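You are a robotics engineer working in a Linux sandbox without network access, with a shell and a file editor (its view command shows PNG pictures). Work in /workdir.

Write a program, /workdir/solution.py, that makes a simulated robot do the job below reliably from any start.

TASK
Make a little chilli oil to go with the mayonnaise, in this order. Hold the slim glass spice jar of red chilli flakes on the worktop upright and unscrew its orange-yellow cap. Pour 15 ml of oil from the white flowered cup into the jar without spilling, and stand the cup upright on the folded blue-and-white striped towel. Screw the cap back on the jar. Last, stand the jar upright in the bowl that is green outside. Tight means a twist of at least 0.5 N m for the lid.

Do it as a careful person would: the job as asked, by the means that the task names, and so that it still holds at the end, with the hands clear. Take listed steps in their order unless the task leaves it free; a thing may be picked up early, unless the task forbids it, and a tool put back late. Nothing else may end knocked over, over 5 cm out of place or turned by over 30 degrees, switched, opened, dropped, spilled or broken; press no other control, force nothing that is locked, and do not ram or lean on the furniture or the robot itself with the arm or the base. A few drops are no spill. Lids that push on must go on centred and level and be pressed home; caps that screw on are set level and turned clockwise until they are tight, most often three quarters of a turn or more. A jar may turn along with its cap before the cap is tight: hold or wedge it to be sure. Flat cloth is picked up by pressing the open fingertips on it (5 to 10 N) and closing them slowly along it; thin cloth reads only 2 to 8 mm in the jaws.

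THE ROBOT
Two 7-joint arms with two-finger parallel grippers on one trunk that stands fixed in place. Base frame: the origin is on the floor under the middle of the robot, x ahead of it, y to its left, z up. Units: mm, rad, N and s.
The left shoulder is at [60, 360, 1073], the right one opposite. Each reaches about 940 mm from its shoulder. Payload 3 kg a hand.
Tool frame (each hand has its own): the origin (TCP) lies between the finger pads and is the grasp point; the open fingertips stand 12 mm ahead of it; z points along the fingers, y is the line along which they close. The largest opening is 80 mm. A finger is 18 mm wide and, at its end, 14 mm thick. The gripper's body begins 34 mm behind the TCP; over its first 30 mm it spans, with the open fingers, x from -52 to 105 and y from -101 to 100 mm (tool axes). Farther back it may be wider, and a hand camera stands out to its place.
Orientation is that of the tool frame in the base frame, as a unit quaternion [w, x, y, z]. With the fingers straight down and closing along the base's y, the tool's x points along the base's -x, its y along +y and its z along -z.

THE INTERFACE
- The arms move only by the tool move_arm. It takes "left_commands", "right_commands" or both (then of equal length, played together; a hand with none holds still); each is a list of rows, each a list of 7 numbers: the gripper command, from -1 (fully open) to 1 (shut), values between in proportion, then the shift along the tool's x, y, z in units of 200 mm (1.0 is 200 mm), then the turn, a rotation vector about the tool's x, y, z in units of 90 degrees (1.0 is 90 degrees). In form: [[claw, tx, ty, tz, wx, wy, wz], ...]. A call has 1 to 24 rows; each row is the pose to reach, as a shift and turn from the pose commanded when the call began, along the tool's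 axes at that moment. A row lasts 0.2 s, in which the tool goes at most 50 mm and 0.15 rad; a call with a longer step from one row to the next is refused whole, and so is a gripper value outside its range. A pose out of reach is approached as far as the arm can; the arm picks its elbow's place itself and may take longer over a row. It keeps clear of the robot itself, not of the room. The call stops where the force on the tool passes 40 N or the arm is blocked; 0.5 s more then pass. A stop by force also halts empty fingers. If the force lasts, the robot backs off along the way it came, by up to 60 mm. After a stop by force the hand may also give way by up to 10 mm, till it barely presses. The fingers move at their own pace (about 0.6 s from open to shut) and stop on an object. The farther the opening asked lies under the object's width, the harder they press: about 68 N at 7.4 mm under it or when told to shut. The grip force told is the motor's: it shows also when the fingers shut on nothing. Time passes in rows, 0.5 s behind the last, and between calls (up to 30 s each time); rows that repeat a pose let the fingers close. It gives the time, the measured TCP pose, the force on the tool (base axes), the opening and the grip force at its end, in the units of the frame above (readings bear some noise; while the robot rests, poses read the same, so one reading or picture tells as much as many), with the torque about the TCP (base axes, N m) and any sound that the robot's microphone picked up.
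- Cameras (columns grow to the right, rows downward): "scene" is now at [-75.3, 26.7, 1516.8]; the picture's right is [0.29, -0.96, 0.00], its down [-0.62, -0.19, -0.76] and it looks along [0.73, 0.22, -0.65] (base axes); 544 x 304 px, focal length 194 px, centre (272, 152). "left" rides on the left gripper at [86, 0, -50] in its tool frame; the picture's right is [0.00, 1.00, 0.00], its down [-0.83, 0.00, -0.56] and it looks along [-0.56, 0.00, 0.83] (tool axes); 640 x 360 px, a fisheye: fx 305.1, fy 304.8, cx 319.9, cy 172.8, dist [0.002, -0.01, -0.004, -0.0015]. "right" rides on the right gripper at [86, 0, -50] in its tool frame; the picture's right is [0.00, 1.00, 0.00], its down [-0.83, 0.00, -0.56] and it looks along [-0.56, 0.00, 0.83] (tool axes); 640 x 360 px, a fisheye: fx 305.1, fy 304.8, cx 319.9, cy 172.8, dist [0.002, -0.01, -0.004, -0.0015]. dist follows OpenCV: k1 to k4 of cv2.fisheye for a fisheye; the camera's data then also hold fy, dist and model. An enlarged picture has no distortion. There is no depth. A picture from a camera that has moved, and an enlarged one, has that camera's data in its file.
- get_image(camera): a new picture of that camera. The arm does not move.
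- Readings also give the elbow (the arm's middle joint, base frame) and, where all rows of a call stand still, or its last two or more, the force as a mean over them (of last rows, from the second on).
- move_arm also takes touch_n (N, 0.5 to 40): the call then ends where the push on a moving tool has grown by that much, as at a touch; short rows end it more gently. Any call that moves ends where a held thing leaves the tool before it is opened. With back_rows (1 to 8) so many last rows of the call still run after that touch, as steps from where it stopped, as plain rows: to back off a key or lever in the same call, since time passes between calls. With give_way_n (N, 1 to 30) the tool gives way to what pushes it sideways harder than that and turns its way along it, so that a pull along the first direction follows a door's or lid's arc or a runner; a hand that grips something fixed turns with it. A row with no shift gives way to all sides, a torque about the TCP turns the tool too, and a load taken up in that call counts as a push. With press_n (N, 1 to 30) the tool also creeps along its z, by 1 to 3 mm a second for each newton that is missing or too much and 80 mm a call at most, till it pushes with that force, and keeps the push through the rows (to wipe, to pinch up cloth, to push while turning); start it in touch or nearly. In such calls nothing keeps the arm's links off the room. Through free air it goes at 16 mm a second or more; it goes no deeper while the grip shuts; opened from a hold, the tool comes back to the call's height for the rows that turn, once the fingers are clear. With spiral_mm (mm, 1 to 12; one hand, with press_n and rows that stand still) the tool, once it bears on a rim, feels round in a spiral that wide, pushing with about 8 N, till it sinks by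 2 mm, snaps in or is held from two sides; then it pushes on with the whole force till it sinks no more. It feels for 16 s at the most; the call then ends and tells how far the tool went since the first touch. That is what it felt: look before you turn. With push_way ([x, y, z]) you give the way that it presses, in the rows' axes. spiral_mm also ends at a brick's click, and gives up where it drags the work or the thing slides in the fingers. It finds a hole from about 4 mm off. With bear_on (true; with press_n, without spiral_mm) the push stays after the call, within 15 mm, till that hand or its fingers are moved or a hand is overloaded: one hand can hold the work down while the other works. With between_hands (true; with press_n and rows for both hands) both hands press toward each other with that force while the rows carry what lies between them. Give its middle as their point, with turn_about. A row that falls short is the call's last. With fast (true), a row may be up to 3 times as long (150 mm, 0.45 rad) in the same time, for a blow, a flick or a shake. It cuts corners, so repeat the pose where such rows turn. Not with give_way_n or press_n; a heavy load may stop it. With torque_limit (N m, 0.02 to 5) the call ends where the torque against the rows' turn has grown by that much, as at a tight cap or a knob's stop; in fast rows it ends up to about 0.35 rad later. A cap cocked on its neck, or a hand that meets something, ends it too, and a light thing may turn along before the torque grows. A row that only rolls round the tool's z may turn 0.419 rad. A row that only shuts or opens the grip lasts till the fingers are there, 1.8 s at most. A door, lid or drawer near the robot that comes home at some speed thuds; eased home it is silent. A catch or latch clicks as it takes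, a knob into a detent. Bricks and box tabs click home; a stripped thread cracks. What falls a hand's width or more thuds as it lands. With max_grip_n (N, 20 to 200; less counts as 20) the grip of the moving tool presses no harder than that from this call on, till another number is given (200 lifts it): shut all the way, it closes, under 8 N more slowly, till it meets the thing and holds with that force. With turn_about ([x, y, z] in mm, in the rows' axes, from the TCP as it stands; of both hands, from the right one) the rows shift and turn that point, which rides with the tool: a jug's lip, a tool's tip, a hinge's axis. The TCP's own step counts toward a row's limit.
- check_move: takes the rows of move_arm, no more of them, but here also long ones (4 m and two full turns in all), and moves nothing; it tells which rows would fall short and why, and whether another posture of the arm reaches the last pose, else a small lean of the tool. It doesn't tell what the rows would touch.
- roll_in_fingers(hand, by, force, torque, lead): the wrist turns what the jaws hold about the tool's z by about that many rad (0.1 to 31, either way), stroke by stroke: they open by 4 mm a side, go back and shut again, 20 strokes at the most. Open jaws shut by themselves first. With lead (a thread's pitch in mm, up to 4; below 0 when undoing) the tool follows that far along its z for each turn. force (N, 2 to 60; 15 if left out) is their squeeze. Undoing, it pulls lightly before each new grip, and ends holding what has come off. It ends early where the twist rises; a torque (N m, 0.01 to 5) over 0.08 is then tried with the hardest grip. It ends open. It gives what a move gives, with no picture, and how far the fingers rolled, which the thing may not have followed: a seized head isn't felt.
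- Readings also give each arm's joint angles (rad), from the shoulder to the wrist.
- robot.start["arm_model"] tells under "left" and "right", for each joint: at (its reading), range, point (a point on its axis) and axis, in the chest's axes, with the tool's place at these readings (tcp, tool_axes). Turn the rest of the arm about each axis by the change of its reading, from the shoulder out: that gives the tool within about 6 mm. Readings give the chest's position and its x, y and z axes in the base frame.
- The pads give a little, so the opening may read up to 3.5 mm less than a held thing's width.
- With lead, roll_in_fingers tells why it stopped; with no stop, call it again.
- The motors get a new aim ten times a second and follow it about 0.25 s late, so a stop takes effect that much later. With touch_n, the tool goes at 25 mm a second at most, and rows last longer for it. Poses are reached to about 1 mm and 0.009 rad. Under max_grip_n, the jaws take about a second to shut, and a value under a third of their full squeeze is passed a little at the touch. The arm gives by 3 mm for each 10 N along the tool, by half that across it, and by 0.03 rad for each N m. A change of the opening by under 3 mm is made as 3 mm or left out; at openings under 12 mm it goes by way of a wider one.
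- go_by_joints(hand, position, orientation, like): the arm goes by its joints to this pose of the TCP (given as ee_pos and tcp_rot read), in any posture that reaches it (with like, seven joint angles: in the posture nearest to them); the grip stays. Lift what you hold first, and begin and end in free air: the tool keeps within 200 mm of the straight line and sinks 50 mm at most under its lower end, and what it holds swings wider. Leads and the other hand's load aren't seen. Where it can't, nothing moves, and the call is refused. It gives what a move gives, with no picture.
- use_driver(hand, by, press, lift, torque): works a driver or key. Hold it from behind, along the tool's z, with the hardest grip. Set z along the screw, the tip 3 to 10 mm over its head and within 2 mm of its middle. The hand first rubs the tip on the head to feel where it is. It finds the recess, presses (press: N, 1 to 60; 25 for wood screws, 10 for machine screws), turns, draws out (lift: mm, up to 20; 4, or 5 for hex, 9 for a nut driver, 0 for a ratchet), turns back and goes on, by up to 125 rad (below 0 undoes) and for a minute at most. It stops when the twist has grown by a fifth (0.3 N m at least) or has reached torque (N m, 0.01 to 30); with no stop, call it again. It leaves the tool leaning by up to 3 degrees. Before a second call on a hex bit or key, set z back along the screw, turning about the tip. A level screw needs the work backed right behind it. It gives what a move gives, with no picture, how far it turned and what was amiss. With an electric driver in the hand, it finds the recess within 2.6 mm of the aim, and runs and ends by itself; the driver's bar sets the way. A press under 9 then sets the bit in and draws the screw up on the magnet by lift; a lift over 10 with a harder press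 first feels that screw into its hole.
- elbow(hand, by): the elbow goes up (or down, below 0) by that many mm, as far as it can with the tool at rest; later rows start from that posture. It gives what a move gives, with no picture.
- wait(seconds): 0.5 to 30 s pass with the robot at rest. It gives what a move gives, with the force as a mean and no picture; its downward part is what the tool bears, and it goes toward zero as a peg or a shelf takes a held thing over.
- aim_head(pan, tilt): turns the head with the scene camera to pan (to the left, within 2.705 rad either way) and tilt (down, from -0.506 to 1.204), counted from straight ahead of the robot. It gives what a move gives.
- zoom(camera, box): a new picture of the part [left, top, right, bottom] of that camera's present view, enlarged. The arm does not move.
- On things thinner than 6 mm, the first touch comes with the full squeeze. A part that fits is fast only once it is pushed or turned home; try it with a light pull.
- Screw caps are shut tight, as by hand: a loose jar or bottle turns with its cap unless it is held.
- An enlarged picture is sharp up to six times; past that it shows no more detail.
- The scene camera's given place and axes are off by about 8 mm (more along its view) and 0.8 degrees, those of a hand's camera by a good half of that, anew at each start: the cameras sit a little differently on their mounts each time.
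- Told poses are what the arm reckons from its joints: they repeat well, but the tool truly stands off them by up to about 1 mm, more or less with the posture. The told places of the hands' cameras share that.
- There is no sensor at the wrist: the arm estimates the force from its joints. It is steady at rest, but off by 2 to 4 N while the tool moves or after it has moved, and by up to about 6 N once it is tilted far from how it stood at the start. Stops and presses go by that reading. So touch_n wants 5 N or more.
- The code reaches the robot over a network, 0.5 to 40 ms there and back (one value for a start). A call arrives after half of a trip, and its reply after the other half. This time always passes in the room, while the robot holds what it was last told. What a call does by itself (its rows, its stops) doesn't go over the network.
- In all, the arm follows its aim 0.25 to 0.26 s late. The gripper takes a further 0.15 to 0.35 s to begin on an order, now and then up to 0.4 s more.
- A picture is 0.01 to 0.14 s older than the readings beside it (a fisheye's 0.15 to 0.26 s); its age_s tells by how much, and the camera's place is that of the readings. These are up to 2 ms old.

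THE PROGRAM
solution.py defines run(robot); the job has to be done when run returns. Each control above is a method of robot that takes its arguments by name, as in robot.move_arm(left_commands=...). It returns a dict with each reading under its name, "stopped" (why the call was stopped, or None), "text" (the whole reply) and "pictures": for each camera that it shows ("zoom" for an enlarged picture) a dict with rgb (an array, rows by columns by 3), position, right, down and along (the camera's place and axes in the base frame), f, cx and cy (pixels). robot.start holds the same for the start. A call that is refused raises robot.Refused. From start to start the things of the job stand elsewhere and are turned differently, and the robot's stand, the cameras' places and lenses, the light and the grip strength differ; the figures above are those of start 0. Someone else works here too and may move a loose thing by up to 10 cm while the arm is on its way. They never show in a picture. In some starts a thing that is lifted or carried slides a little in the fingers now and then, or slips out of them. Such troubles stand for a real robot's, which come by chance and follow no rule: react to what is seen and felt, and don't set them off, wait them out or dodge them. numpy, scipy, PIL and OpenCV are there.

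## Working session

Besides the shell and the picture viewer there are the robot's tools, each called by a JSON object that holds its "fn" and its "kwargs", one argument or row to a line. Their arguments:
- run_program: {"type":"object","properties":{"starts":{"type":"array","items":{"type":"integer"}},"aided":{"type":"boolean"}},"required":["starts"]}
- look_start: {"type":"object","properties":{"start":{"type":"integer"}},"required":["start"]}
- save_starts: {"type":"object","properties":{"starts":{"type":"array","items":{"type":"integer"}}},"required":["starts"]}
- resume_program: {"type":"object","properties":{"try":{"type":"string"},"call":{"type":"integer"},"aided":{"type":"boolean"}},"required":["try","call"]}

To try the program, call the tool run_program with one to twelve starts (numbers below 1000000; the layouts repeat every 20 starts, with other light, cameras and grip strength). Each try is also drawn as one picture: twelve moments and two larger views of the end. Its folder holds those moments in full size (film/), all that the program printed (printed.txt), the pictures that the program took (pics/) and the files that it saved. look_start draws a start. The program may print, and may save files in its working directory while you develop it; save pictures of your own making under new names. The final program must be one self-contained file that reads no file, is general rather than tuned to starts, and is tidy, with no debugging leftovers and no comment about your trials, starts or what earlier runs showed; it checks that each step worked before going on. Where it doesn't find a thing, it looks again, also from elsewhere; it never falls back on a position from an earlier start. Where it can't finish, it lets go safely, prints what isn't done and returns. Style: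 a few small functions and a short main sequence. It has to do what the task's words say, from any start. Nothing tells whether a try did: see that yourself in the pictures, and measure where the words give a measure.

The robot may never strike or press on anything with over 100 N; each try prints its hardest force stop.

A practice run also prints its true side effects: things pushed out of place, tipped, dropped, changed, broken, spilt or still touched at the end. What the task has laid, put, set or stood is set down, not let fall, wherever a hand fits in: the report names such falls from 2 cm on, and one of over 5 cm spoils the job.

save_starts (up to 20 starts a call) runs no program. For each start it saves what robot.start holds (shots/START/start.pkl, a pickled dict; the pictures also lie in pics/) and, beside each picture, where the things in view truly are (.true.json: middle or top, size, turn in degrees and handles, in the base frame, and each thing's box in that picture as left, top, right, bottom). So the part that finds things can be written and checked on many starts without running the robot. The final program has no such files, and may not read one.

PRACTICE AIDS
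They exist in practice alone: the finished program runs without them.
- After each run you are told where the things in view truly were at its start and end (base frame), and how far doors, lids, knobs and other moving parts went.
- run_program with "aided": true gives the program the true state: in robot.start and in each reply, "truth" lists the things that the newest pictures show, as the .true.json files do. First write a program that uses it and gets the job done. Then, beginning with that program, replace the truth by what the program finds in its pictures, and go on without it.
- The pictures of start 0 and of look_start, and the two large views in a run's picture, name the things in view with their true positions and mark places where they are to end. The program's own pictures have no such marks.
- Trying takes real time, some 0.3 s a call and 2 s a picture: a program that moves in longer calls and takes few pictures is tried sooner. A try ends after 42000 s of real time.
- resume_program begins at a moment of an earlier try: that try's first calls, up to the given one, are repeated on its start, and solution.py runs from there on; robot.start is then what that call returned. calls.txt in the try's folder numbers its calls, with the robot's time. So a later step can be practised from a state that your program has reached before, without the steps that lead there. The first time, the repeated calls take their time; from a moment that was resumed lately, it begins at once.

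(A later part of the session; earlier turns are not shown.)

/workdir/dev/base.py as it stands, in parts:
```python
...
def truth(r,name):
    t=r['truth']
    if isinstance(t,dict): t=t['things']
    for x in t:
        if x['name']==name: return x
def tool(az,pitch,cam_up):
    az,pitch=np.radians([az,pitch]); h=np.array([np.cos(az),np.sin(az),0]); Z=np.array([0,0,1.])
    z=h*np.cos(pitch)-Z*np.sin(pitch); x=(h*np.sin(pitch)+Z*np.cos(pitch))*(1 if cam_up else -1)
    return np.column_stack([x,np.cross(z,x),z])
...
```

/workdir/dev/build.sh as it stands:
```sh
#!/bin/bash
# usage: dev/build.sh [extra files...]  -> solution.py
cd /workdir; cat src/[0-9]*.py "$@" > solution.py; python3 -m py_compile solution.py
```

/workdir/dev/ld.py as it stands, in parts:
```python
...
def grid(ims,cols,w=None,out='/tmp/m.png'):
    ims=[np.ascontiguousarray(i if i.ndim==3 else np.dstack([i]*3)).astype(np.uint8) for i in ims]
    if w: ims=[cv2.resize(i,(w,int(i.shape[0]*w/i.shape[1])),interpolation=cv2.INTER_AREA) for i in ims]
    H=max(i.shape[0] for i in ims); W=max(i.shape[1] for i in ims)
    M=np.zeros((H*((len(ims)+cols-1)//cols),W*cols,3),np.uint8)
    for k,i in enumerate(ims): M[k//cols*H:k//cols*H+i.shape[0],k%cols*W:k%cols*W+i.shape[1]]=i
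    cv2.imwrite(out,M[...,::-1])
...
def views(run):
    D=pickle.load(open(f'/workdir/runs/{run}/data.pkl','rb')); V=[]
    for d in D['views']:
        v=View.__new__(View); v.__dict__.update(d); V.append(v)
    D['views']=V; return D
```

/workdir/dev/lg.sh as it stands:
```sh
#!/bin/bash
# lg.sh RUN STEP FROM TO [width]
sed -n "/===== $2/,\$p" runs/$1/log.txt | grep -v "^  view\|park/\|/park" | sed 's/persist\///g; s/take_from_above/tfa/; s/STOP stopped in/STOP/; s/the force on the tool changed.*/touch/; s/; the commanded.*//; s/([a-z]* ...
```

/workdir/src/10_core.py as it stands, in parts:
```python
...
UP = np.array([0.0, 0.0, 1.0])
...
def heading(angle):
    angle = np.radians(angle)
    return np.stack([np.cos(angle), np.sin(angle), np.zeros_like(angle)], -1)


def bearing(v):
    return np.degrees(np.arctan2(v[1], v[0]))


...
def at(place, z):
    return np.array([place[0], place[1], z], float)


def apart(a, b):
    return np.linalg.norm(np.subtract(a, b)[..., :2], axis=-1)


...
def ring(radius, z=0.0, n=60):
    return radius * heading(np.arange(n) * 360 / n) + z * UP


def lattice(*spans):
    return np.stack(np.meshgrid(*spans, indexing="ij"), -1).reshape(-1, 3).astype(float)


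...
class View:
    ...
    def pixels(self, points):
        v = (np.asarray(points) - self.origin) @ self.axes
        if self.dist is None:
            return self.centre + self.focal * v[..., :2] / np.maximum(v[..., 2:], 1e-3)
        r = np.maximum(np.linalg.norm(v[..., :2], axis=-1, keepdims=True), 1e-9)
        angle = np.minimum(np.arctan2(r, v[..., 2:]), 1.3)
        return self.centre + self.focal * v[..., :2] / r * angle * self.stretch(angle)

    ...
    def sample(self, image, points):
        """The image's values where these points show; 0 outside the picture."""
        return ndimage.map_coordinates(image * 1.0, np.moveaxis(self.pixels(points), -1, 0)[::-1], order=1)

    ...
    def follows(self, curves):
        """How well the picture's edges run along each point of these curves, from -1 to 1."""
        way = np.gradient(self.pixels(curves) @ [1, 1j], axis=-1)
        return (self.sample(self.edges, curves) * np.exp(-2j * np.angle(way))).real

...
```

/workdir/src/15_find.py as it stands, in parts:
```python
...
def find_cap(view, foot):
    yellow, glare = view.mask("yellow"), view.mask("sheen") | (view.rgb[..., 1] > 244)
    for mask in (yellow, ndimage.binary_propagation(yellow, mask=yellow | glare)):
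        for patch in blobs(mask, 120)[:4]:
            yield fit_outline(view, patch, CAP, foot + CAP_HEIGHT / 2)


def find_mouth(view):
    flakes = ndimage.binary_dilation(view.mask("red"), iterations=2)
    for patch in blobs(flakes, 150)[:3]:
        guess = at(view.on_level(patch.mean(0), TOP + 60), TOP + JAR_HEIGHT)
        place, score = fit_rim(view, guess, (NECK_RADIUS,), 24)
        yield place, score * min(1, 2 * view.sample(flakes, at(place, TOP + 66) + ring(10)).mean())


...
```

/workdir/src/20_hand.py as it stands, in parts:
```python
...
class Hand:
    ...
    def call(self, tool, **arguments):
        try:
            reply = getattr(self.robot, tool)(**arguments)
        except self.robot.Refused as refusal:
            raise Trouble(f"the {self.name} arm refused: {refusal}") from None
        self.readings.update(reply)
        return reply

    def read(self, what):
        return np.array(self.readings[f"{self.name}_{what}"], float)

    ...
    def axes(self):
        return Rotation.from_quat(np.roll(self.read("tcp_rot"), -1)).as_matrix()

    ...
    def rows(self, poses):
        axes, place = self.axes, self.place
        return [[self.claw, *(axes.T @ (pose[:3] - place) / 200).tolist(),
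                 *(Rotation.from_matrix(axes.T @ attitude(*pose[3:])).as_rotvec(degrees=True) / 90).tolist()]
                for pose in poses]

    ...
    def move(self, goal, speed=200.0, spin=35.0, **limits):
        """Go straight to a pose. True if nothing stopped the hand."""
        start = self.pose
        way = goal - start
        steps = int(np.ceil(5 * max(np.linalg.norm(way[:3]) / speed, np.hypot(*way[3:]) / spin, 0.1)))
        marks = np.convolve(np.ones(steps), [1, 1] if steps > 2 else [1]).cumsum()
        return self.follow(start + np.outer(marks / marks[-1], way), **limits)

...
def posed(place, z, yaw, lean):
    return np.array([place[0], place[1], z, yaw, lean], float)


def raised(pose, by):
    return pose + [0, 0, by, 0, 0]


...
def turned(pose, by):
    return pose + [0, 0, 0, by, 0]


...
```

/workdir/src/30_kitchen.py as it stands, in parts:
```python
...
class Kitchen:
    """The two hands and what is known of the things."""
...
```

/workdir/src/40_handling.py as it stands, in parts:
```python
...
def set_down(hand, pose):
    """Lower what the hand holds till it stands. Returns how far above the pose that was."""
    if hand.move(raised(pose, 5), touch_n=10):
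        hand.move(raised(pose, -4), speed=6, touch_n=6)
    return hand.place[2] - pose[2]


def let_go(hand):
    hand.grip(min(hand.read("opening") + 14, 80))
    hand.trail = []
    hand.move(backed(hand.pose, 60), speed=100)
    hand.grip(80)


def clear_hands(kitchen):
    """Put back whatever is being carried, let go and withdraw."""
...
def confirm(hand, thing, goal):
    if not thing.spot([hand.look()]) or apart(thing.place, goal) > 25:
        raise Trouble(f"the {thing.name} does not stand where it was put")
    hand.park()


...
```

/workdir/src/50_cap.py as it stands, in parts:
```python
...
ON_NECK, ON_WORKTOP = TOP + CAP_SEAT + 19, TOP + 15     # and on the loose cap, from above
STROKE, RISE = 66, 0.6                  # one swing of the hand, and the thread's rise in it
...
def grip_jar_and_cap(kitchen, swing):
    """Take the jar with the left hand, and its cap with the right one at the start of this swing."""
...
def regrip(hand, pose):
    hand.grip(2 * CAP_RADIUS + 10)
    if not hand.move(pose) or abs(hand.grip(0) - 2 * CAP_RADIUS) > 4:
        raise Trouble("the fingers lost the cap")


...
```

```bash
cd /workdir; dev/lg.sh 017_start1 shut_jar 51 110 200 | sed 's/shut_jar\///' | grep -v "take/\|let_go\|survey\|spot [ctb]" | head -28; grep -A8 "def set_down" src_old2/40*.py;  dev/lg.sh 017_start7 shut_jar 12 150 | grep "set_down\|spot [jc]a.* 1" | sed 's/shut_jar\///' | cut -c1-110
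```

```text
414.6 r tighten [608.8 38.8 997.8 222.1 -50.2] op 38.7 F [4.2 -5.2 8.3] Mz 1.15 {'torque_limit': 0.55} 
416.6 r tighten/regrip/grip [609.4 38.1 997.9 223.3 -50.4] op 48.6 F [1.2 0.9 -1.7] Mz 0.23 ["right hand out of reach, approached as far as the arm can: row 1 (row 1: the arm can't take that 
419.6 r tighten/regrip [610.2 42.5 993.4 285.8 -49.8] op 48.6 F [0.3 0.5 -3. ] Mz 0.19 
420.7 r tighten/regrip/grip [609.8 42.8 993.5 286. -49.8] op 38.1 F [-2.5 -0.1 -1.2] Mz 0.15 
426.7 r tighten [612.5 24.4 994.1 218.6 -49.2] op 38.1 F [0.2 0.7 -0.7] Mz -0.1 {'torque_limit': 0.55} STOP row 24 the held thing left the tool
427.8 r tighten/regrip/grip [612.5 25.7 993.9 218.6 -49.2] op 49.2 F [1. 0.6 -1.2] Mz -0.1 
431.0 r tighten/regrip [609.9 39.6 996.2 285.9 -49.6] op 49.2 F [-1.3 1.2 -2.8] Mz 0.12 
432.1 r tighten/regrip/grip [609.9 39.6 997.1 286.3 -49.6] op 0.0 F [1.1 0.6 -0.2] Mz 0.33 
 spot jar 4 [604.2 18.1 998. ] loose err 1.8 -0.9
 spot jar 1 [605.1 23.6 998. ] loose err -4.4 1.7
 spot jar 1 [605.3 24.6 998. ] loose err -5.3 1.7
479.3 l grip_jar_and_cap/take [612.4 62.5 966.7 259.9 83.9] op 52.8 F [-1. -2. 1.1] Mz 0.03 
481.6 l grip_jar_and_cap/take [605.4 29. 963.3 259.9 84.3] op 52.8 F [-1.1 -1.9 0. ] Mz 0.07 {'touch_n': 12} 
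 spot jar 1 [602.2 13.9 998. ] loose err 5.4 0.3
 spot jar 1 [601.8 13.5 998. ] loose err 5.9 0.5
494.1 r grip_jar_and_cap/take [609.4 -11.8 1022.4 286. -49.9] op 52.5 F [0.9 -0.2 -2.5] Mz 0.22 
496.4 r grip_jar_and_cap/take [602.1 12.5 999.6 286. -49.9] op 52.5 F [-0.1 0.5 -1.2] Mz 0.19 {'touch_n': 12} 
502.8 r tighten [602.8 2.2 1000.3 231.2 -49.3] op 38.1 F [0.5 -4.5 -1.2] Mz -0.11 {'torque_limit': 0.55} STOP row 20 the force on the tool passed its limit at 40 N (the readings are from afte
504.0 r tighten/regrip/grip [601.5 5.1 999.6 231.1 -49.3] op 49.2 F [0.4 -0.3 -1.2] Mz -0.09 
506.7 r tighten/regrip [601.8 13.3 998.8 286. -50. ] op 49.2 F [0.7 0.5 -3.1] Mz 0.35 
508.3 r tighten/regrip/grip [601.9 13.3 998.8 286. -50. ] op 37.5 F [0.8 0.5 -3.1] Mz 0.36 
513.6 r tighten [600.8 13.2 998.9 220.2 -49.9] op 37.5 F [1.1 -0.5 4.4] Mz 0.04 {'torque_limit': 0.55} 
514.9 r tighten/regrip/grip [600.4 13.1 998.9 220.3 -49.9] op 49.5 F [1.3 0.5 -1.5] Mz 0.03 
518.0 r tighten/regrip [602.9 14.2 996.4 285.6 -50. ] op 49.5 F [0.5 0.6 -2.6] Mz 0.22 
520.1 r tighten/regrip/grip [603. 14.2 996.4 285.7 -50. ] op 38.7 F [0.8 0.3 -2.6] Mz 0.23 
525.4 r tighten [600. 12.8 996.4 220.2 -49.7] op 38.7 F [-2.7 -2.4 -0.1] Mz 0.13 {'torque_limit': 0.55} 
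527.3 r tighten/regrip/grip [598.6 12.2 996.5 220.2 -49.6] op 48.6 F [0.6 1.1 -1.9] Mz -0.21 
530.4 r tighten/regrip [604.7 14.6 997.6 285.8 -50. ] op 48.6 F [1.2 0.2 -2.7] Mz 0.4 
def set_down(hand, pose):
    """Lower what the hand holds till it stands."""
    if hand.move(raised(pose, 5), touch_n=10):
        hand.move(raised(pose, -4), speed=6, touch_n=6)


def let_go(hand):
    hand.grip(min(hand.read("opening") + 14, 80))
    hand.move(backed(hand.pose, 60), speed=100)
342.2 r put_cap_on/set_down [660.5 -81.2 1015. 205.3 -0. ] op 37.8 F [0. -0.4 1.4] Mz -0.01 {'touch_n': 10} ST
354.6 r clear_hands/set_down [660.5 -220.3 920.7 193.1 0.2] op 37.8 F [-0.1 -0.5 -0.7] Mz 0.09 {'touch_n': 10}
356.9 r clear_hands/set_down [660.3 -220.1 915. 192.7 -0.1] op 37.8 F [-0.6 0.2 0.1] Mz 0.03 {'touch_n': 6} ST
 spot jar 4 [659. -76. 1000.] open err 1.0 5.0
 spot cap 4 [659.9 -222.1 909. ] err 1.1 -0.1
 spot cap 1 [660.5 -222.4 909. ] err 0.6 -0.3
 spot jar 1 [660.3 -81.3 1000. ] open err -0.1 -0.4
403.1 r put_cap_on/set_down [661. -81.6 1015. 205.7 -0.1] op 37.8 F [0.6 -1.1 0.1] Mz -0.01 {'touch_n': 10} ST
415.7 r clear_hands/set_down [660.6 -222.2 920.5 192.7 0.1] op 37.8 F [-0.6 0.3 0.5] Mz 0.04 {'touch_n': 10} 
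417.9 r clear_hands/set_down [660.7 -222.4 915.1 193.2 0.1] op 37.8 F [0.6 0.1 1. ] Mz 0.06 {'touch_n': 6} STO
 spot jar 4 [657. -75.8 1000. ] open err 3.0 5.2
 spot cap 1 [661. -222.1 909. ] err 0.0 -0.1
 spot jar 1 [660.2 -81.4 1000. ] open err -0.0 -0.5
463.5 r put_cap_on/set_down [660.3 -81.8 1015.2 205.7 -0.4] op 37.8 F [-0.2 -1.2 -0.3] Mz 0.03 {'touch_n': 10}
476.1 r clear_hands/set_down [661.5 -222.5 919.9 192.9 -0.1] op 37.8 F [-0.2 0.3 -0.5] Mz 0.04 {'touch_n': 10}
478.2 r clear_hands/set_down [661.2 -222.2 915. 192.9 -0.1] op 37.8 F [0.3 -1.2 0.2] Mz 0.05 {'touch_n': 6} ST
 spot jar 4 [658.8 -76.2 1000. ] open err 1.2 4.8
 spot cap 4 [661.5 -223.5 909. ] err 1.5 -0.5
 spot cap 1 [662.6 -223.2 909. ] err 0.4 -0.1
 spot jar 1 [660.7 -81.2 1000. ] open err -0.6 -0.5
524.0 r put_cap_on/set_down [661.3 -81.1 1014.9 205.7 0.1] op 37.8 F [0.6 -0.4 0.4] Mz -0.01 {'touch_n': 10} S
536.6 r clear_hands/set_down [663. -223.6 920.8 192.7 -0.2] op 37.8 F [0.1 -0.4 -0.3] Mz 0.05 {'touch_n': 10} 
539.1 r clear_hands/set_down [663.2 -222.9 915.2 192.6 -0.2] op 37.8 F [0.2 0.4 -0.1] Mz -0.01 {'touch_n': 6} 
 spot jar 4 [661. -80.9 1000. ] open err -1.0 0.1
 spot cap 4 [662.6 -221.7 909. ] err 1.4 0.3
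 spot cap 1 [663.7 -222.1 909. ] err 0.3 -0.0
 spot jar 1 [660.1 -80.8 1000. ] open err -0.1 0.2
585.0 r put_cap_on/set_down [659.8 -81. 1008.7 205.3 0.1] op 37.8 F [-0.3 -0.6 0. ] Mz -0.01 {'touch_n': 10} 
587.5 r put_cap_on/set_down [659.7 -80.6 1003.4 204.8 -0. ] op 37.8 F [0.1 -0.2 0.7] Mz 0.09 {'touch_n': 6} ST
 spot jar 1 [658.1 -80.4 998. ] loose err 1.0 -0.0
 spot jar 1 [657.9 -78.7 998. ] loose err -1.3 1.1
 spot jar 1 [657.1 -81.3 998. ] loose err 1.5 0.5
```

```bash
cd /workdir; cat dev/t_torque.py | head -20; grep -n " 33[6-9]\.\| 34[0-2]\." runs/017_start7/calls.txt; dev/lg.sh 017_start7 shut_jar 7 13; dev/lg.sh 017_start0 open_jar 1 200 | grep -v "take/grip\|let_go\|survey\|spot [ctb].* 4" | sed 's/open_jar\///' | sed -n 8,22p | cut -c1-260
```

```text
def hands(robot):
    rd=dict(robot.start); rd['pictures']={n:robot.get_image(camera=n)['pictures'][n] for n in ('left','right')}
    class Rb:
        start=rd
        def __getattr__(s,n): return getattr(robot,n)
    k=Kitchen(Rb())
    for h in (k.left,k.right):
        o=h.read('opening'); h.claw=1.0 if h.read('grip_force')>10 else 1-o/40
    return k
def run(robot):
    k=hands(robot); h=k.right; h.yaw=270; p=h.pose
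    print(p.round(1),h.read('opening'),k.left.read('opening'))
    for a in (2,4,6,8,10,13,16,20,25):
        h.call('move_arm',right_commands=h.rows([turned(p,-a)]*4))
        r=h.call('wait',seconds=0.6)
        print(a,h.pose.round(1)[3],'R',h.read('moment'),h.read('mean force'),'L',k.left.read('moment'),lidstate(h) if robot.get_image(camera='right') and h.readings.update(robot.get_image(camera='right')) is None else '',[l for l in r['text'].split('\n') if 'sound' in l or 'hear' in l])
209:209 338.8 s move_arm
210:210 338.8 s get_image
211:211 340.7 s move_arm
212:212 342.2 s move_arm
331.5 r put_cap_on/tfa/take [660.1 -219.9 915. 193. 0.1] op 52.8 F [0.2 0.2 -0.3] Mz 0.05 {'touch_n': 12} 
333.1 r shut_jar/put_cap_on/tfa/take/grip [660.1 -219.9 915.1 193. -0. ] op 37.8 F [0.1 0.1 -0.3] Mz 0.05 
335.6 r shut_jar/put_cap_on/carry [660. -220.9 1028.8 193. -0. ] op 37.8 F [0. 0.4 -0.1] Mz -0.08 
338.8 r put_cap_on/sight_mouth/carry [701.1 -62.6 1030.1 204.8 -0.1] op 37.8 F [0. -0.4 -0.1] Mz -0.01 
 spot jar 1 [660.4 -81.4 1000. ] open err -0.2 -0.6
340.7 r shut_jar/put_cap_on/carry [660.2 -81.2 1028.3 204.8 -0.1] op 37.8 F [0.3 -0.4 -0.9] Mz -0.06 
342.2 r shut_jar/put_cap_on/set_down [660.5 -81.2 1015. 205.3 -0. ] op 37.8 F [0. -0.4 1.4] Mz -0.01 {'touch_n': 10} STOP row 2 touch
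33.9 l clear_work_spot/shift/carry [622.9 199. 1021.6 164.1 -14.8] op 38.8 F [-1.7 1. -1.9] Mz 0.05 
35.6 l clear_work_spot/shift/set_down [619.4 200.2 1001.2 164.1 -14.8] op 38.8 F [-1.1 1.2 -3.8] Mz 0.02 {'touch_n': 10} 
38.1 l clear_work_spot/shift/set_down [619.7 199.9 995.7 164.1 -15.1] op 38.8 F [-0.7 0.7 -2.1] Mz -0.05 {'touch_n': 6} STOP row 10 touch
 spot jar 1 [619.3 199.4 994. ] tight err 0.5 -0.7
51.1 l take/sight/travel [572.8 282. 1089.4 300.4 83.9] op 80.0 F [-1.6 2.3 -0.7] Mz 0.14 
52.8 l take/sight/travel [572.2 280.6 972.1 299.8 83.9] op 80.0 F [-0.7 1.3 -2.4] Mz 0.03 
 spot jar 1 [619.4 199.4 994. ] tight err 0.2 0.9
55.9 l grip_jar_and_cap/take [599.9 233.3 966.7 299.8 83.9] op 53.0 F [-1.6 3.5 -1.7] Mz -0.01 
58.3 l grip_jar_and_cap/take [617.5 202.2 963.2 300.3 83.9] op 53.0 F [1.2 1.4 -1.9] Mz -0.12 {'touch_n': 12} 
64.0 r take/sight/travel [635. 130.7 1088.7 282.9 -24.7] op 80.0 F [1.4 -0.9 2.2] Mz 0.02 
 spot jar 1 [619.7 200.8 994. ] tight err -0.6 -0.9
66.3 r grip_jar_and_cap/take/travel [634.8 130.7 1090.9 282.8 -24.8] op 53.0 F [0.1 -0.7 1.2] Mz -0.1 
68.7 r grip_jar_and_cap/take/travel [604.1 157.8 1089.3 250.3 -49.9] op 53.0 F [3.6 -2.6 0.7] Mz 0.45 
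70.0 r grip_jar_and_cap/take/travel [604.2 157.2 1036.6 249.8 -50.1] op 53.0 F [0.6 -2.7 -0.5] Mz 0.08 
71.3 r grip_jar_and_cap/take [610.7 175.6 1020.1 249.9 -50.1] op 53.0 F [2.8 -3.5 1.4] Mz 0.18 
```

```bash
cd /workdir; dev/lg.sh 017_start0 open_jar 1 300 330 | grep  "out of reach\|STOP.*[^h] *$\|tighten\|unscrew" | sed 's/open_jar\///' | head -8 | cut -c1-330;  dev/lg.sh 017_start0 open_jar 1 300 330 | grep -n "" | sed -n 32,40p | cut -c1-300
```

```text
79.2 r unscrew [618. 199.4 998.2 314.2 -49.5] op 38.8 F [3.8 1.7 2.4] Mz 0.0 
80.3 r unscrew/regrip/grip [618.1 199.1 996.8 314.1 -49.6] op 48.7 F [2.6 -0.9 2.5] Mz 0.02 
83.5 r unscrew/regrip [619.2 200.4 998.3 250. -50.1] op 48.7 F [3. -2.2 3.5] Mz 0.16 
85.1 r unscrew/regrip/grip [619.9 200.2 999. 250. -50.1] op 38.8 F [3.1 -4. 1.3] Mz 0.17 
89.0 r unscrew [618.3 199.4 999.7 314.1 -49.8] op 38.8 F [4. -0.2 6.6] Mz -0.21 
91.0 r unscrew/regrip/grip [618.4 199.2 999.5 314. -49.9] op 48.7 F [2.1 -1.8 2.2] Mz -0.17 
94.1 r unscrew/regrip [618.3 201.4 997.5 250.1 -49.7] op 48.7 F [1.6 -3.5 0.7] Mz -0.1 
95.7 r unscrew/regrip/grip [619.4 200.7 997.8 249.9 -49.7] op 38.8 F [4.6 -3.2 0.9] Mz -0.07 
32:75.2 r open_jar/grip_jar_and_cap/take/grip [619.5 201.3 997.4 250.4 -50. ] op 38.8 F [2.5 -3.7 1.3] Mz 0.09 
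33:79.2 r open_jar/unscrew [618. 199.4 998.2 314.2 -49.5] op 38.8 F [3.8 1.7 2.4] Mz 0.0 
34:80.3 r open_jar/unscrew/regrip/grip [618.1 199.1 996.8 314.1 -49.6] op 48.7 F [2.6 -0.9 2.5] Mz 0.02 
35:83.5 r open_jar/unscrew/regrip [619.2 200.4 998.3 250. -50.1] op 48.7 F [3. -2.2 3.5] Mz 0.16 
36:85.1 r open_jar/unscrew/regrip/grip [619.9 200.2 999. 250. -50.1] op 38.8 F [3.1 -4. 1.3] Mz 0.17 
37:89.0 r open_jar/unscrew [618.3 199.4 999.7 314.1 -49.8] op 38.8 F [4. -0.2 6.6] Mz -0.21 
38:91.0 r open_jar/unscrew/regrip/grip [618.4 199.2 999.5 314. -49.9] op 48.7 F [2.1 -1.8 2.2] Mz -0.17 
39:94.1 r open_jar/unscrew/regrip [618.3 201.4 997.5 250.1 -49.7] op 48.7 F [1.6 -3.5 0.7] Mz -0.1 
40:95.7 r open_jar/unscrew/regrip/grip [619.4 200.7 997.8 249.9 -49.7] op 38.8 F [4.6 -3.2 0.9] Mz -0.07 
```

```bash
cd /workdir; dev/lg.sh 017_start0 open_jar 1 400 330 | sed -n 54,62p | sed 's/open_jar\///' | cut -c1-300;  dev/lg.sh 017_start0 open_jar 1 600 330 | grep -n "STOP\|spot jar" | sed -n 7,22p | sed 's/open_jar\///'| cut -c1-200
```

```text
131.1 r clear_hands/let_go/grip [617.4 200.1 999.4 314.1 -50. ] op 52.7 F [3. -2.7 0.8] Mz 0.06 
132.0 r clear_hands/let_go [620.8 194.8 1005.2 313.9 -50. ] op 52.7 F [2.1 -2.2 -0.7] Mz -0.3 ['right hand out of reach, approached as far as the arm can: row 2 (row 2: the arm is stretched; short by 14.0 mm and 0.0 rad)']
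133.2 r clear_hands/let_go/grip [621.1 194.6 1005. 313.9 -50. ] op 79.7 F [2.8 -3.8 -0.5] Mz -0.34 
135.7 r survey/travel [616.3 192.9 1046.2 313.7 -49.5] op 79.7 F [4.5 -2.3 0.2] Mz -0.22 ['right hand out of reach, approached as far as the arm can: row 1 (row 1: the arm is stretched; short by 17.0 mm and 0.0 rad)']
137.2 r survey/travel [614.7 189.9 1066.5 313.7 -49.5] op 79.7 F [2.6 -2.1 1.7] Mz -0.2 ['right hand out of reach, approached as far as the arm can: row 1 (row 1: the arm is stretched; short by 23.0 mm and 0.0 rad)']
139.5 r survey/travel [610.4 187.7 1089. 313.6 -49.1] op 79.7 F [1.7 -1.7 1.9] Mz -0.12 
144.8 r survey/travel [541.8 -188.8 1221. 180.1 30.2] op 79.7 F [-0.7 -1.6 -1.3] Mz -0.11 
145.8 r survey/travel [540.2 -190.5 1219.6 180.2 30.1] op 79.7 F [1.3 0.1 -0.3] Mz 0.03 
147.7 l survey/travel [617.2 202.7 1090.2 300.3 84. ] op 41.2 F [2.4 2. -3.3] Mz -0.2 
73: spot jar 1 NOT loose 
81: spot jar 4 [570.8 269.8 998. ] loose err 1.2 -0.2
88: spot jar 1 [570.6 268.5 998. ] loose err 1.5 1.4
94: spot jar 1 [571.3 269.2 998. ] loose err 0.6 -0.6
130: spot jar 1 [574.7 271. 998. ] loose err 2.4 0.5
137: spot jar 1 [576.2 271.6 1000. ] open err 1.1 1.4
141:323.5 l lay_cap_down/set_down [639.6 140. 914.9 159.3 0.1] op 38.1 F [-2.9 1.4 -1. ] Mz 0.05 {'touch_n': 6} STOP row 9 touch
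162: spot jar 4 [577. 262.6 1000. ] open err -0.0 -7.4
182: spot jar 4 [576.7 262.6 1000. ] open err 0.3 -7.4
202: spot jar 4 [572.1 261.8 1000. ] open err 4.8 -8.2
222: spot jar 4 [575. 262.1 1000. ] open err 2.1 -7.8
```

```bash
cd /workdir; cat > dev/t_resume.py <<'E'
def hands(robot):
    rd=dict(robot.start); rd['pictures']={n:robot.get_image(camera=n)['pictures'][n] for n in ('left','right')}
    class Rb:
        start=rd
        def __getattr__(s,n): return getattr(robot,n)
    k=Kitchen(Rb())
    for h in (k.left,k.right):
        o=h.read('opening'); h.claw=1.0 if h.read('grip_force')>10 else 1-o/40
    return k
E
cat > /tmp/t.py <<'E'
def run(robot):
    k=hands(robot); h=k.right; L=k.left; p=h.pose; end=posed(p,ON_NECK,*p[3:])
    k.cup.place=np.array([490,350,1002.]); k.cup.handle=60; k.bowl.place=np.array([488,-365,968.]); k.jar.place=np.array([660.4,-81.4,1000]); 
    print(set_down(h,end),h.pose)
    r=h.call('move_arm',right_commands=h.rows([h.pose]*2),press_n=8,spiral_mm=4,push_way=(h.axes.T@-UP).tolist())
    print(h.pose,r['clock'],r['stopped'],[l for l in r['text'].split('\n') if ':' not in l[:22] or 'spiral' in l]); print(list(r))
    let_go(h); k.jar.state='loose'; confirm(h,k.jar,end[:3])
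    pose=grip_jar_and_cap(k,-STROKE); m0=L.read('moment')[2]; r0=h.read('moment')[2]; turn=0
    for stroke in range(6):
        for a in range(11,67,11) if stroke<3 else np.arange(5.5,67,5.5):
            ok=h.move(raised(turned(pose,-a),-1.5-RISE*a/66),spin=20)
            tl,tr=m0-L.read('moment')[2],h.read('moment')[2]-r0
            print(stroke,a,'yaw %.1f z %.1f Lyaw %.1f  L %.2f R %.2f'%(h.pose[3],h.pose[2],L.pose[3],tl,tr),h.read('wrist_force'),L.read('wrist_force'))
            if abs(tl)>0.9: break
        else:
            pose=raised(pose,-RISE); regrip(h,pose); continue
        break
    clear_hands(k)
E
bash dev/build.sh dev/hooks.py dev/t_resume.py /tmp/t.py
```

```text
(no output)
```

{"fn": "resume_program", "kwargs": {
  "try": "017_start7",
  "call": 211,
  "aided": true
}}

```text
start 7: the program crashed; ended at 364 s after 8 calls; force stops 0; side effects: none; picture: runs/018_start7/film.png
truly, at the start (base frame, mm): chilli flakes jar middle [698.0, 226.0, 950.0], turned 44.0 degrees; flowered cup middle [516.0, 15.0, 943.0], turned -1.0 degrees; folded tea towel middle [488.0, 344.0, 908.0], turned -14.0 degrees; dip bowl top [488.0, -365.0, 908.0], turned -141.0 degrees; stick blender middle [819.0, -346.0, 1171.0], turned -70.0 degrees; lid middle [698.0, 226.0, 994.0], turned 44.0 degrees; blender shaft middle [770.0, -363.0, 1000.0], turned -70.0 degrees; green bowl middle [488.0, -365.0, 934.0], turned -141.0 degrees; blending beaker middle [743.0, -373.0, 977.0], turned -90.0 degrees
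truly, at the end (base frame, mm): chilli flakes jar middle [660.0, -81.0, 950.0], turned 23.0 degrees; flowered cup middle [490.0, 356.0, 959.0], turned 0.0 degrees; folded tea towel middle [489.0, 344.0, 908.0], turned -14.0 degrees; dip bowl top [488.0, -365.0, 908.0], turned -141.0 degrees; lid middle [795.0, -74.0, 912.0], turned 51.0 degrees; kitchen scale tare button middle [784.0, 105.0, 919.0], slid to -0.0 (shut 0.0, open 2.0); blender plug middle [920.0, -40.0, 952.0], turned -90.0 degrees; socket switch middle [941.0, -107.0, 952.0], turned to 9.0 degrees (shut -9.0, open 9.0); blender shaft middle [770.0, -363.0, 1000.0], turned -70.0 degrees; stick blender middle [819.0, -346.0, 1171.0], turned -70.0 degrees; blending beaker middle [743.0, -373.0, 977.0], turned -90.0 degrees; blender cord middle [909.0, -269.0, 957.0]; kitchen scale middle [870.0, 160.0, 909.0], turned -90.0 degrees; green bowl middle [488.0, -365.0, 934.0], turned -141.0 degrees; top drawer middle [579.0, -285.0, 780.0], slid to 0.0 (shut 0.0, open 475.0); wooden spoon middle [1060.0, -100.0, 908.0], turned -88.0 degrees
truly, parts that move: kitchen scale tare button slides from 0 (shut) to 2 (open) mm: -0 at the start, -0 to -0 on the way, -0 at the end; socket switch turns from -9 (shut) to 9 (open) degrees: 9 at the start, 9 to 9 on the way, 9 at the end; kettle switch turns from 0 (shut) to 14 (open) degrees: 0 at the start, 0 to 0 on the way, 0 at the end; kettle lid turns from 0 (shut) to 82 (open) degrees: -0 at the start, -0 to -0 on the way, -0 at the end; top drawer slides from 0 (shut) to 475 (open) mm: 0 at the start, 0 to 0 on the way, 0 at the end; second drawer slides from 0 (shut) to 475 (open) mm: 0 at the start, 0 to 0 on the way, 0 at the end
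10.899999999999977 [ 660.2  -81.1 1014.9  204.8   -0.1]
[ 660.1  -80.1 1015.1  203.8   -0.4] 359.4 None ["right joints allow a turn about the tool's z of: [2.094, -4.189]", 'the right tool went since the first touch: [-0.2, 0.8, 0.1]']
['stopped', 'text', 'clock', 'left_ee_pos', 'left_tcp_rot', 'left_wrist_force', 'left_mean force', 'left_moment', 'left_opening', 'left_grip_force', 'left_joint angles', 'left_elbow', 'right_ee_pos', 'right_tcp_rot', 'right_wrist_force', 'right_mean force', 'right_moment', 'right_opening', 'right_grip_force', 'right_joint angles', 'right_elbow', "right joints allow a turn about the tool's z of", 'the right tool went since the first touch', 'chest position', 'chest axes', 'head pan, tilt', 'truth', 'pictures']
Traceback (most recent call last):
  File "solution.py", line 1102, in run
    let_go(h); k.jar.state='loose'; confirm(h,k.jar,end[:3])
                                    ~~~~~~~^^^^^^^^^^^^^^^^^
  File "solution.py", line 619, in confirm
    raise Trouble(f"the {thing.name} does not stand where it was put")
<run_path>.Trouble: the jar does not stand where it was put
```

```bash
cd /workdir; ls runs/018_start7/film runs/018_start7/pics; cut -c1-200 runs/018_start7/log.txt; python3 - <<'E'
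exec(open('dev/ld.py').read())
F=sorted(glob.glob('runs/018_start7/pics/*right*.png'))
grid([cv2.imread(f)[:,140:500,::-1] for f in F[:6]],3,w=330)
print(F)
E
```

```text
runs/018_start7/film:
00_0s.png
01_26s.png
02_43s.png
03_66s.png
04_82s.png
05_106s.png
06_126s.png
07_167s.png
08_196s.png
09_247s.png
10_292s.png
11_364s.png

runs/018_start7/pics:
250_left.json
250_left.png
251_right.json
251_right.png
258_right.json
258_right.png
342.3 r <module>/set_down [ 660.2  -81.1 1014.9  204.8   -0.1] op 37.8 F [ 0.2 -0.6  1.1] Mz 0.06 {'touch_n': 10} STOP stopped in row 2 (right hand): the force on the tool changed by as much as was as
359.4 r _run_module_as_main/_run_code/<module> [ 660.1  -80.1 1015.1  203.8   -0.4] op 37.7 F [-0.2 -1.1  6.4] Mz 0.11 {'press_n': 8, 'spiral_mm': 4, 'push_way': [0.0019525258429885436, 0.000429675594
360.9 r _run_code/<module>/let_go/grip [ 659.8  -79.9 1014.9  203.9   -0.2] op 51.7 F [-0.8 -0.5 -0.7] Mz 0.1   
362.8 r <module>/let_go [ 659.5  -80.8 1070.7  204.8   -0. ] op 51.7 F [-0.4 -0.1 -1.1] Mz -0.19   
364.4 r _run_code/<module>/let_go/grip [ 659.5  -80.8 1070.7  204.8   -0. ] op 79.7 F [-0.3 -0.1 -1. ] Mz -0.18   
  view 0 {'cap': array([795., -74., 912.]), 'cap_rot': (51.0, 170), 'jar': array([660., -81., 950.]), 'jar_rot': (23.0, 0), 'cup': array([487.3, 343.8, 959. ])}
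  spot jar 1 NOT loose 
['runs/018_start7/pics/251_right.png', 'runs/018_start7/pics/258_right.png']
```

```bash
cd /workdir; python3 - <<'E'
exec(open('dev/ld.py').read())
V=views('017_start7')['views']; v=[v for v in V if v.tag=='put_cap_on'][0]
F=sorted(glob.glob('runs/018_start7/pics/*right*.png'))
grid([v.rgb]+[cv2.imread(f)[...,::-1] for f in F[:6]]+[cv2.resize(cv2.imread(F[0])[150:330,160:480,::-1],None,fx=2,fy=2)],2,w=560)
E
```

```text
(no output)
```

View /tmp/m.png

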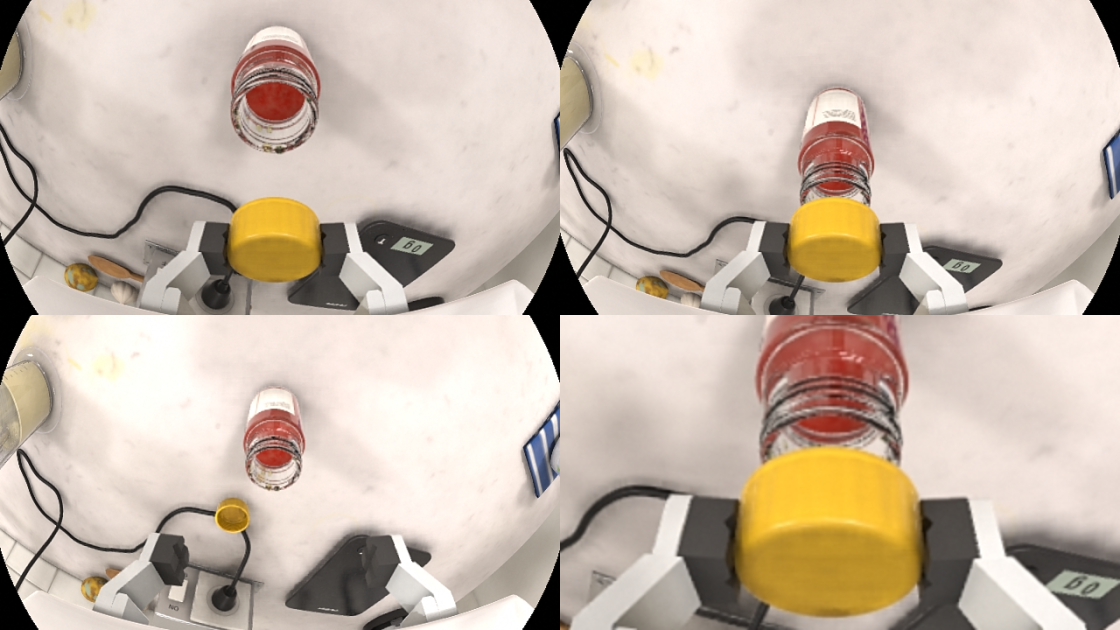

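```bash
cd /workdir; cat > /tmp/g.py <<'E'
exec(open('dev/ld.py').read())
for s in (14,1,7,9,17):
  V=views(f'017_start{s}')['views']
  for i,v in enumerate(V):
    if v.tag in('put_cap_on','lay_cap_down') and 'cap' in v.truth and v.opening<45:
        c=max(find_cap(v,v.tcp[2]-15),key=lambda x:x[1]); m=max(find_mouth(v),key=lambda x:x[1])
        print(s,v.tag[:3],v.hand[0],'true cap',(v.truth['cap']-v.tcp)@v.tool,v.truth['cap_rot'],'seen',(c[0]-v.tcp)@v.tool,round(c[1],2),'mouth err',(m[0]-v.truth['jar'])@v.tool[:,:2],'lens',v.lens)
E
python3 /tmp/g.py
```

```text
14 lay r true cap [-0.24  0.08  6.8 ] (26.0, 0) seen [-0.48 -0.24  6.  ] 0.74 mouth err [-1.   -0.15] lens [-9.09 -0.99  6.98]
14 put r true cap [-0.18 -0.09  6.4 ] (25.0, 0) seen [-0.12  0.38  6.  ] 0.82 mouth err [-0.89  0.18] lens [-8.9  -0.84  6.58]
1 lay r true cap [0.3  0.82 6.7 ] (-12.0, 0) seen [ 0.86 -0.19  6.  ] 0.84 mouth err [-0.36 -1.16] lens [ 0.54 -1.84  1.35]
1 put r true cap [-0.21  1.    5.69] (-12.0, 0) seen [-0.17 -0.38  6.  ] 0.87 mouth err [-0.47 -1.58] lens [ 0.54 -1.84  1.35]
7 lay r true cap [0.03 0.01 6.9 ] (55.0, 0) seen [0.4  0.02 6.  ] 0.79 mouth err [-0.57 -0.31] lens [  5.8    2.47 -10.52]
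7 put r true cap [-1.06  0.17  6.1 ] (55.0, 0) seen [-0.19 -0.05  6.  ] 0.81 mouth err [-0.3  -0.58] lens [  5.87   2.32 -10.39]
7 put r true cap [-0.8  -0.03  6.1 ] (56.0, 0) seen [-1.08 -0.03  5.99] 0.82 mouth err [ 0.18 -0.34] lens [  5.85   2.33 -10.42]
7 put r true cap [-1.32 -0.1   5.7 ] (56.0, 0) seen [-0.62 -0.07  6.  ] 0.8 mouth err [ 0.14 -0.25] lens [  5.9    2.34 -10.38]
7 put r true cap [-0.1  -0.39  6.4 ] (56.0, 0) seen [-0.51 -0.1   6.  ] 0.84 mouth err [-0.86 -0.59] lens [  5.66   2.38 -10.61]
7 put r true cap [-0.14 -0.16  5.2 ] (55.0, 0) seen [0.04 0.17 6.  ] 0.88 mouth err [-0.13  0.09] lens [  5.73   2.59 -10.49]
9 lay l true cap [-0.68 -0.46  6.3 ] (-96.0, 0) seen [0.69 0.33 6.  ] 0.7 mouth err [0.38 0.23] lens [ 7.16 -2.65 -4.78]
9 put l true cap [0.43 0.23 5.6 ] (-96.0, 0) seen [0.44 0.29 6.  ] 0.79 mouth err [0.38 0.2 ] lens [ 7.3  -2.64 -4.65]
9 put l true cap [-0.56 -0.54  6.  ] (-96.0, 0) seen [0.44 0.02 6.  ] 0.76 mouth err [11.36 -0.75] lens [ 7.52 -2.65 -4.94]
9 put l true cap [-0.35 -0.04  4.8 ] (-98.0, 0) seen [-0.47  0.05  6.  ] 0.82 mouth err [ 0.47 -0.17] lens [ 7.37 -2.71 -4.82]
17 lay r true cap [ 0.17 -0.4   6.5 ] (152.0, 1) seen [ 1.35 -0.15  6.  ] 0.79 mouth err [0.03 0.08] lens [ 0.05 -6.16 -7.91]
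17 put r true cap [-0.13 -0.24  5.7 ] (152.0, 0) seen [ 0.34 -0.62  6.  ] 0.83 mouth err [-0.79 -0.75] lens [-0.19 -6.56 -8.16]
17 put r true cap [-0.46 -0.87  6.2 ] (152.0, 0) seen [-0.18 -0.09  6.  ] 0.86 mouth err [-0.06 -0.06] lens [ 0.14 -6.11 -8.25]
```

```bash
cd /workdir; cat > /tmp/g.py <<'E'
exec(open('dev/ld.py').read())
import itertools
R=[(16.3,),(16.3,13.0),(16.3,13.5),(16.3,14),(16.3,14.5)]
ims=[]
for s in (14,1,7,9,17,0):
  V=views(f'017_start{s}')['views']
  for i,v in enumerate(V):
    if v.tag in('put_cap_on','lay_cap_down','pour_oil','persist') and 'jar' in v.truth and v.size[0]==640 and ('cap' not in v.truth or apart(v.truth['cap'],v.truth['jar'])>25) and v.truth['jar'][2]>940:
        T=at(v.truth['jar'],1000); 
        if not (v.sample(np.ones((360,640)),T[None])>0.5).all(): continue
        if v.tag=='persist' and i%3: continue
        o=[]
        for radii in R:
            g=T+lattice(np.arange(-22,22,.7),np.arange(-22,22,.7),[0]); sc=v.follows(g[:,None,None]+np.array([ring(r) for r in radii])).mean((1,2))
            near=apart(g,T)<(3.5 if v.tag!='persist' else 8); far=apart(g,T)>(6 if v.tag!='persist' else 12)
            o.append(f"{sc[near].max():.2f}/{sc[far].max():.2f}({apart(g[near][sc[near].argmax()],T):.1f})")
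        print(s,i,v.tag[:4],*o)
        if s==9 and v.tag=='put_cap_on':
            u=v.pixels(T).astype(int); ims.append(cv2.resize(v.rgb[max(u[1]-100,0):u[1]+60,u[0]-70:u[0]+70],None,fx=2.4,fy=2.4))
grid(ims,3)
E
python3 /tmp/g.py
```

```text
14 11 lay_ 0.78/0.60(0.5) 0.71/0.61(0.5) 0.73/0.58(0.5) 0.76/0.55(0.6) 0.73/0.56(1.2)
14 36 put_ 0.79/0.64(0.6) 0.71/0.66(0.4) 0.69/0.60(0.5) 0.73/0.56(0.6) 0.70/0.55(0.6)
1 10 lay_ 0.72/0.57(0.5) 0.67/0.60(1.7) 0.69/0.54(1.7) 0.69/0.50(1.1) 0.66/0.56(0.5)
1 11 lay_ 0.46/0.53(3.2) 0.49/0.56(3.3) 0.48/0.56(3.3) 0.47/0.55(3.3) 0.46/0.55(3.4)
1 15 pers 0.80/0.77(0.6) 0.69/0.55(1.8) 0.70/0.54(2.1) 0.79/0.64(0.6) 0.75/0.62(0.6)
1 33 put_ 0.69/0.60(1.5) 0.62/0.55(3.4) 0.69/0.54(1.5) 0.70/0.53(1.1) 0.64/0.57(1.1)
7 12 lay_ 0.79/0.75(0.5) 0.68/0.56(2.4) 0.67/0.60(0.5) 0.70/0.63(0.4) 0.70/0.64(0.5)
7 13 lay_ 0.28/0.42(2.9) 0.28/0.39(2.0) 0.28/0.40(1.0) 0.27/0.40(2.0) 0.27/0.39(2.0)
7 34 put_ 0.80/0.71(0.5) 0.65/0.57(2.4) 0.65/0.56(1.4) 0.68/0.63(0.4) 0.65/0.66(0.5)
7 36 pers 0.67/0.45(4.7) 0.57/0.33(4.5) 0.61/0.34(4.0) 0.63/0.36(4.6) 0.67/0.37(4.3)
7 40 put_ 0.79/0.68(0.5) 0.67/0.60(2.4) 0.68/0.58(1.0) 0.71/0.62(0.4) 0.66/0.66(0.4)
7 42 pers 0.69/0.45(6.1) 0.57/0.38(6.0) 0.61/0.36(6.0) 0.64/0.38(6.1) 0.68/0.41(6.1)
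7 46 put_ 0.77/0.75(0.5) 0.66/0.59(2.4) 0.65/0.58(2.4) 0.67/0.66(2.4) 0.65/0.67(1.0)
7 48 pers 0.69/0.41(4.7) 0.59/0.37(5.0) 0.62/0.39(5.0) 0.63/0.39(4.6) 0.67/0.38(4.9)
7 52 put_ 0.74/0.72(0.6) 0.66/0.58(1.7) 0.67/0.59(2.0) 0.68/0.66(0.4) 0.68/0.67(0.5)
7 54 pers 0.64/0.42(4.6) 0.57/0.29(3.5) 0.58/0.31(3.5) 0.61/0.33(4.3) 0.64/0.34(3.4)
7 58 put_ 0.71/0.76(0.6) 0.65/0.60(3.1) 0.69/0.60(1.0) 0.69/0.65(0.5) 0.64/0.61(1.0)
9 10 lay_ 0.73/0.67(0.5) 0.65/0.54(0.5) 0.67/0.57(0.5) 0.70/0.60(0.6) 0.65/0.61(0.5)
9 15 pers 0.83/0.59(1.1) 0.70/0.52(0.6) 0.73/0.53(0.5) 0.79/0.57(1.1) 0.72/0.57(1.1)
9 30 put_ 0.63/0.64(0.5) 0.56/0.54(0.5) 0.59/0.58(0.5) 0.57/0.57(0.6) 0.55/0.57(0.5)
9 33 pers 0.68/0.41(3.0) 0.61/0.35(1.0) 0.60/0.34(1.0) 0.60/0.35(1.2) 0.62/0.37(2.7)
9 36 put_ 0.61/0.69(0.4) 0.56/0.57(1.7) 0.56/0.56(0.5) 0.57/0.56(3.3) 0.55/0.63(0.4)
9 39 pers 0.71/0.41(1.2) 0.56/0.34(2.1) 0.59/0.33(2.1) 0.63/0.37(1.2) 0.65/0.38(1.8)
9 42 put_ 0.67/0.61(0.5) 0.59/0.53(1.5) 0.61/0.54(0.5) 0.58/0.57(0.5) 0.55/0.59(0.5)
17 12 lay_ 0.83/0.71(0.5) 0.75/0.66(1.0) 0.76/0.64(0.5) 0.82/0.64(0.5) 0.77/0.68(1.0)
17 13 lay_ 0.02/0.22(3.2) 0.03/0.20(3.2) 0.02/0.20(3.2) 0.02/0.20(3.5) 0.02/0.21(3.1)
17 18 pers 0.77/0.79(1.2) 0.74/0.64(1.2) 0.72/0.61(1.2) 0.67/0.63(0.6) 0.65/0.64(4.1)
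17 35 put_ 0.82/0.69(0.5) 0.67/0.63(2.4) 0.67/0.64(1.1) 0.78/0.64(0.5) 0.70/0.63(0.5)
17 36 pers 0.64/0.59(1.7) 0.45/0.51(3.1) 0.45/0.48(3.1) 0.42/0.47(3.0) 0.48/0.52(2.6)
17 39 pers 0.76/0.53(0.6) 0.64/0.44(0.6) 0.65/0.47(0.6) 0.64/0.50(0.6) 0.65/0.53(2.0)
17 41 put_ 0.78/0.68(0.4) 0.66/0.66(2.6) 0.68/0.62(0.4) 0.74/0.63(0.4) 0.67/0.62(2.6)
0 9 pers 0.06/0.09(6.0) 0.04/0.06(7.3) 0.03/0.06(6.4) 0.03/0.05(4.9) 0.03/0.06(5.0)
0 20 lay_ 0.81/0.68(2.1) 0.64/0.57(3.1) 0.67/0.58(2.4) 0.77/0.62(2.1) 0.75/0.64(2.1)
0 24 pers 0.40/0.33(3.9) 0.37/0.28(5.9) 0.38/0.29(5.4) 0.37/0.30(5.4) 0.38/0.31(2.9)
0 27 pers 0.74/0.58(7.3) 0.58/0.42(1.1) 0.60/0.46(1.7) 0.61/0.48(1.8) 0.64/0.54(3.5)
0 30 pers 0.42/0.34(3.9) 0.34/0.32(4.9) 0.35/0.33(4.9) 0.38/0.34(3.9) 0.41/0.35(3.4)
0 33 pers 0.73/0.56(7.3) 0.61/0.40(2.0) 0.62/0.44(2.0) 0.61/0.48(2.5) 0.63/0.52(2.5)
0 36 pers 0.42/0.35(6.4) 0.32/0.29(8.0) 0.32/0.30(8.0) 0.36/0.30(6.9) 0.39/0.31(6.4)
0 39 pers 0.66/0.57(7.4) 0.61/0.45(1.5) 0.64/0.47(2.0) 0.62/0.50(2.5) 0.63/0.52(2.7)
0 42 pers 0.39/0.35(4.4) 0.32/0.33(4.5) 0.32/0.34(5.4) 0.35/0.35(3.4) 0.38/0.36(3.4)
0 45 pers 0.70/0.56(7.4) 0.57/0.41(3.8) 0.61/0.45(2.4) 0.61/0.49(6.8) 0.63/0.53(6.7)
```

```bash
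cd /workdir; cat > /tmp/g.py <<'E'
exec(open('dev/ld.py').read())
rows=[]
for s in (14,1,7,9,17,0):
  V=views(f'017_start{s}')['views']
  for i,v in enumerate(V):
    if v.tag in('put_cap_on','lay_cap_down','pour_oil','persist') and 'jar' in v.truth and v.size[0]==640 and ('cap' not in v.truth or apart(v.truth['cap'],v.truth['jar'])>25) and v.truth['jar'][2]>940:
        T=at(v.truth['jar'],1000); 
        if not (v.sample(np.ones((360,640)),T[None])>0.5).all(): continue
        if v.tag=='persist' and i%3: continue
        g=T+lattice(np.arange(-22,22,.7),np.arange(-22,22,.7),[0]); sc=v.follows(g[:,None]+ring(16.3)).mean(1)
        near=apart(g,T)<(3.5 if v.tag!='persist' else 8); far=apart(g,T)>(6 if v.tag!='persist' else 12)
        if sc[near].max()<0.55: continue
        b=bearing(T-v.origin); o=[]
        for rs,w in (((19,),0),((19,),.5),((19,21),.5),((19,21,23),.5),((19,21),1),((18.5,20.5),.7)):
            arc=np.array([r*heading(b+np.linspace(-50,50,12)) for r in rs])
            t=sc-w*np.maximum(v.follows(g[:,None,None]+arc),0).mean((1,2))
            o.append((t[near].max(),t[near].max()-t[far].max(),apart(g[near][t[near].argmax()],T)))
        rows.append((v.tag!='persist',o))
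for c in (1,0):
    A=np.array([o for t,o in rows if t==c]); print(len(A)); print('score min',A[:,:,0].min(0),'\nmargin min',A[:,:,1].min(0),'mean',A[:,:,1].mean(0),'\nerr mean',A[:,:,2].mean(0),'max',A[:,:,2].max(0))
E
python3 /tmp/g.py
```

```text
18
score min [0.61 0.54 0.54 0.56 0.47 0.49] 
margin min [-0.08  0.04  0.06  0.1   0.15  0.05] mean [0.07 0.24 0.27 0.27 0.42 0.31] 
err mean [0.64 0.68 0.68 0.68 0.68 0.64] max [2.06 2.06 2.06 2.06 2.06 2.06]
15
score min [0.64 0.49 0.53 0.55 0.46 0.46] 
margin min [-0.02  0.11  0.12  0.16  0.27  0.15] mean [0.18 0.28 0.31 0.32 0.39 0.32] 
err mean [3.92 2.38 2.75 2.66 2.4  2.42] max [7.37 4.98 5.55 6.14 5.45 4.98]
```

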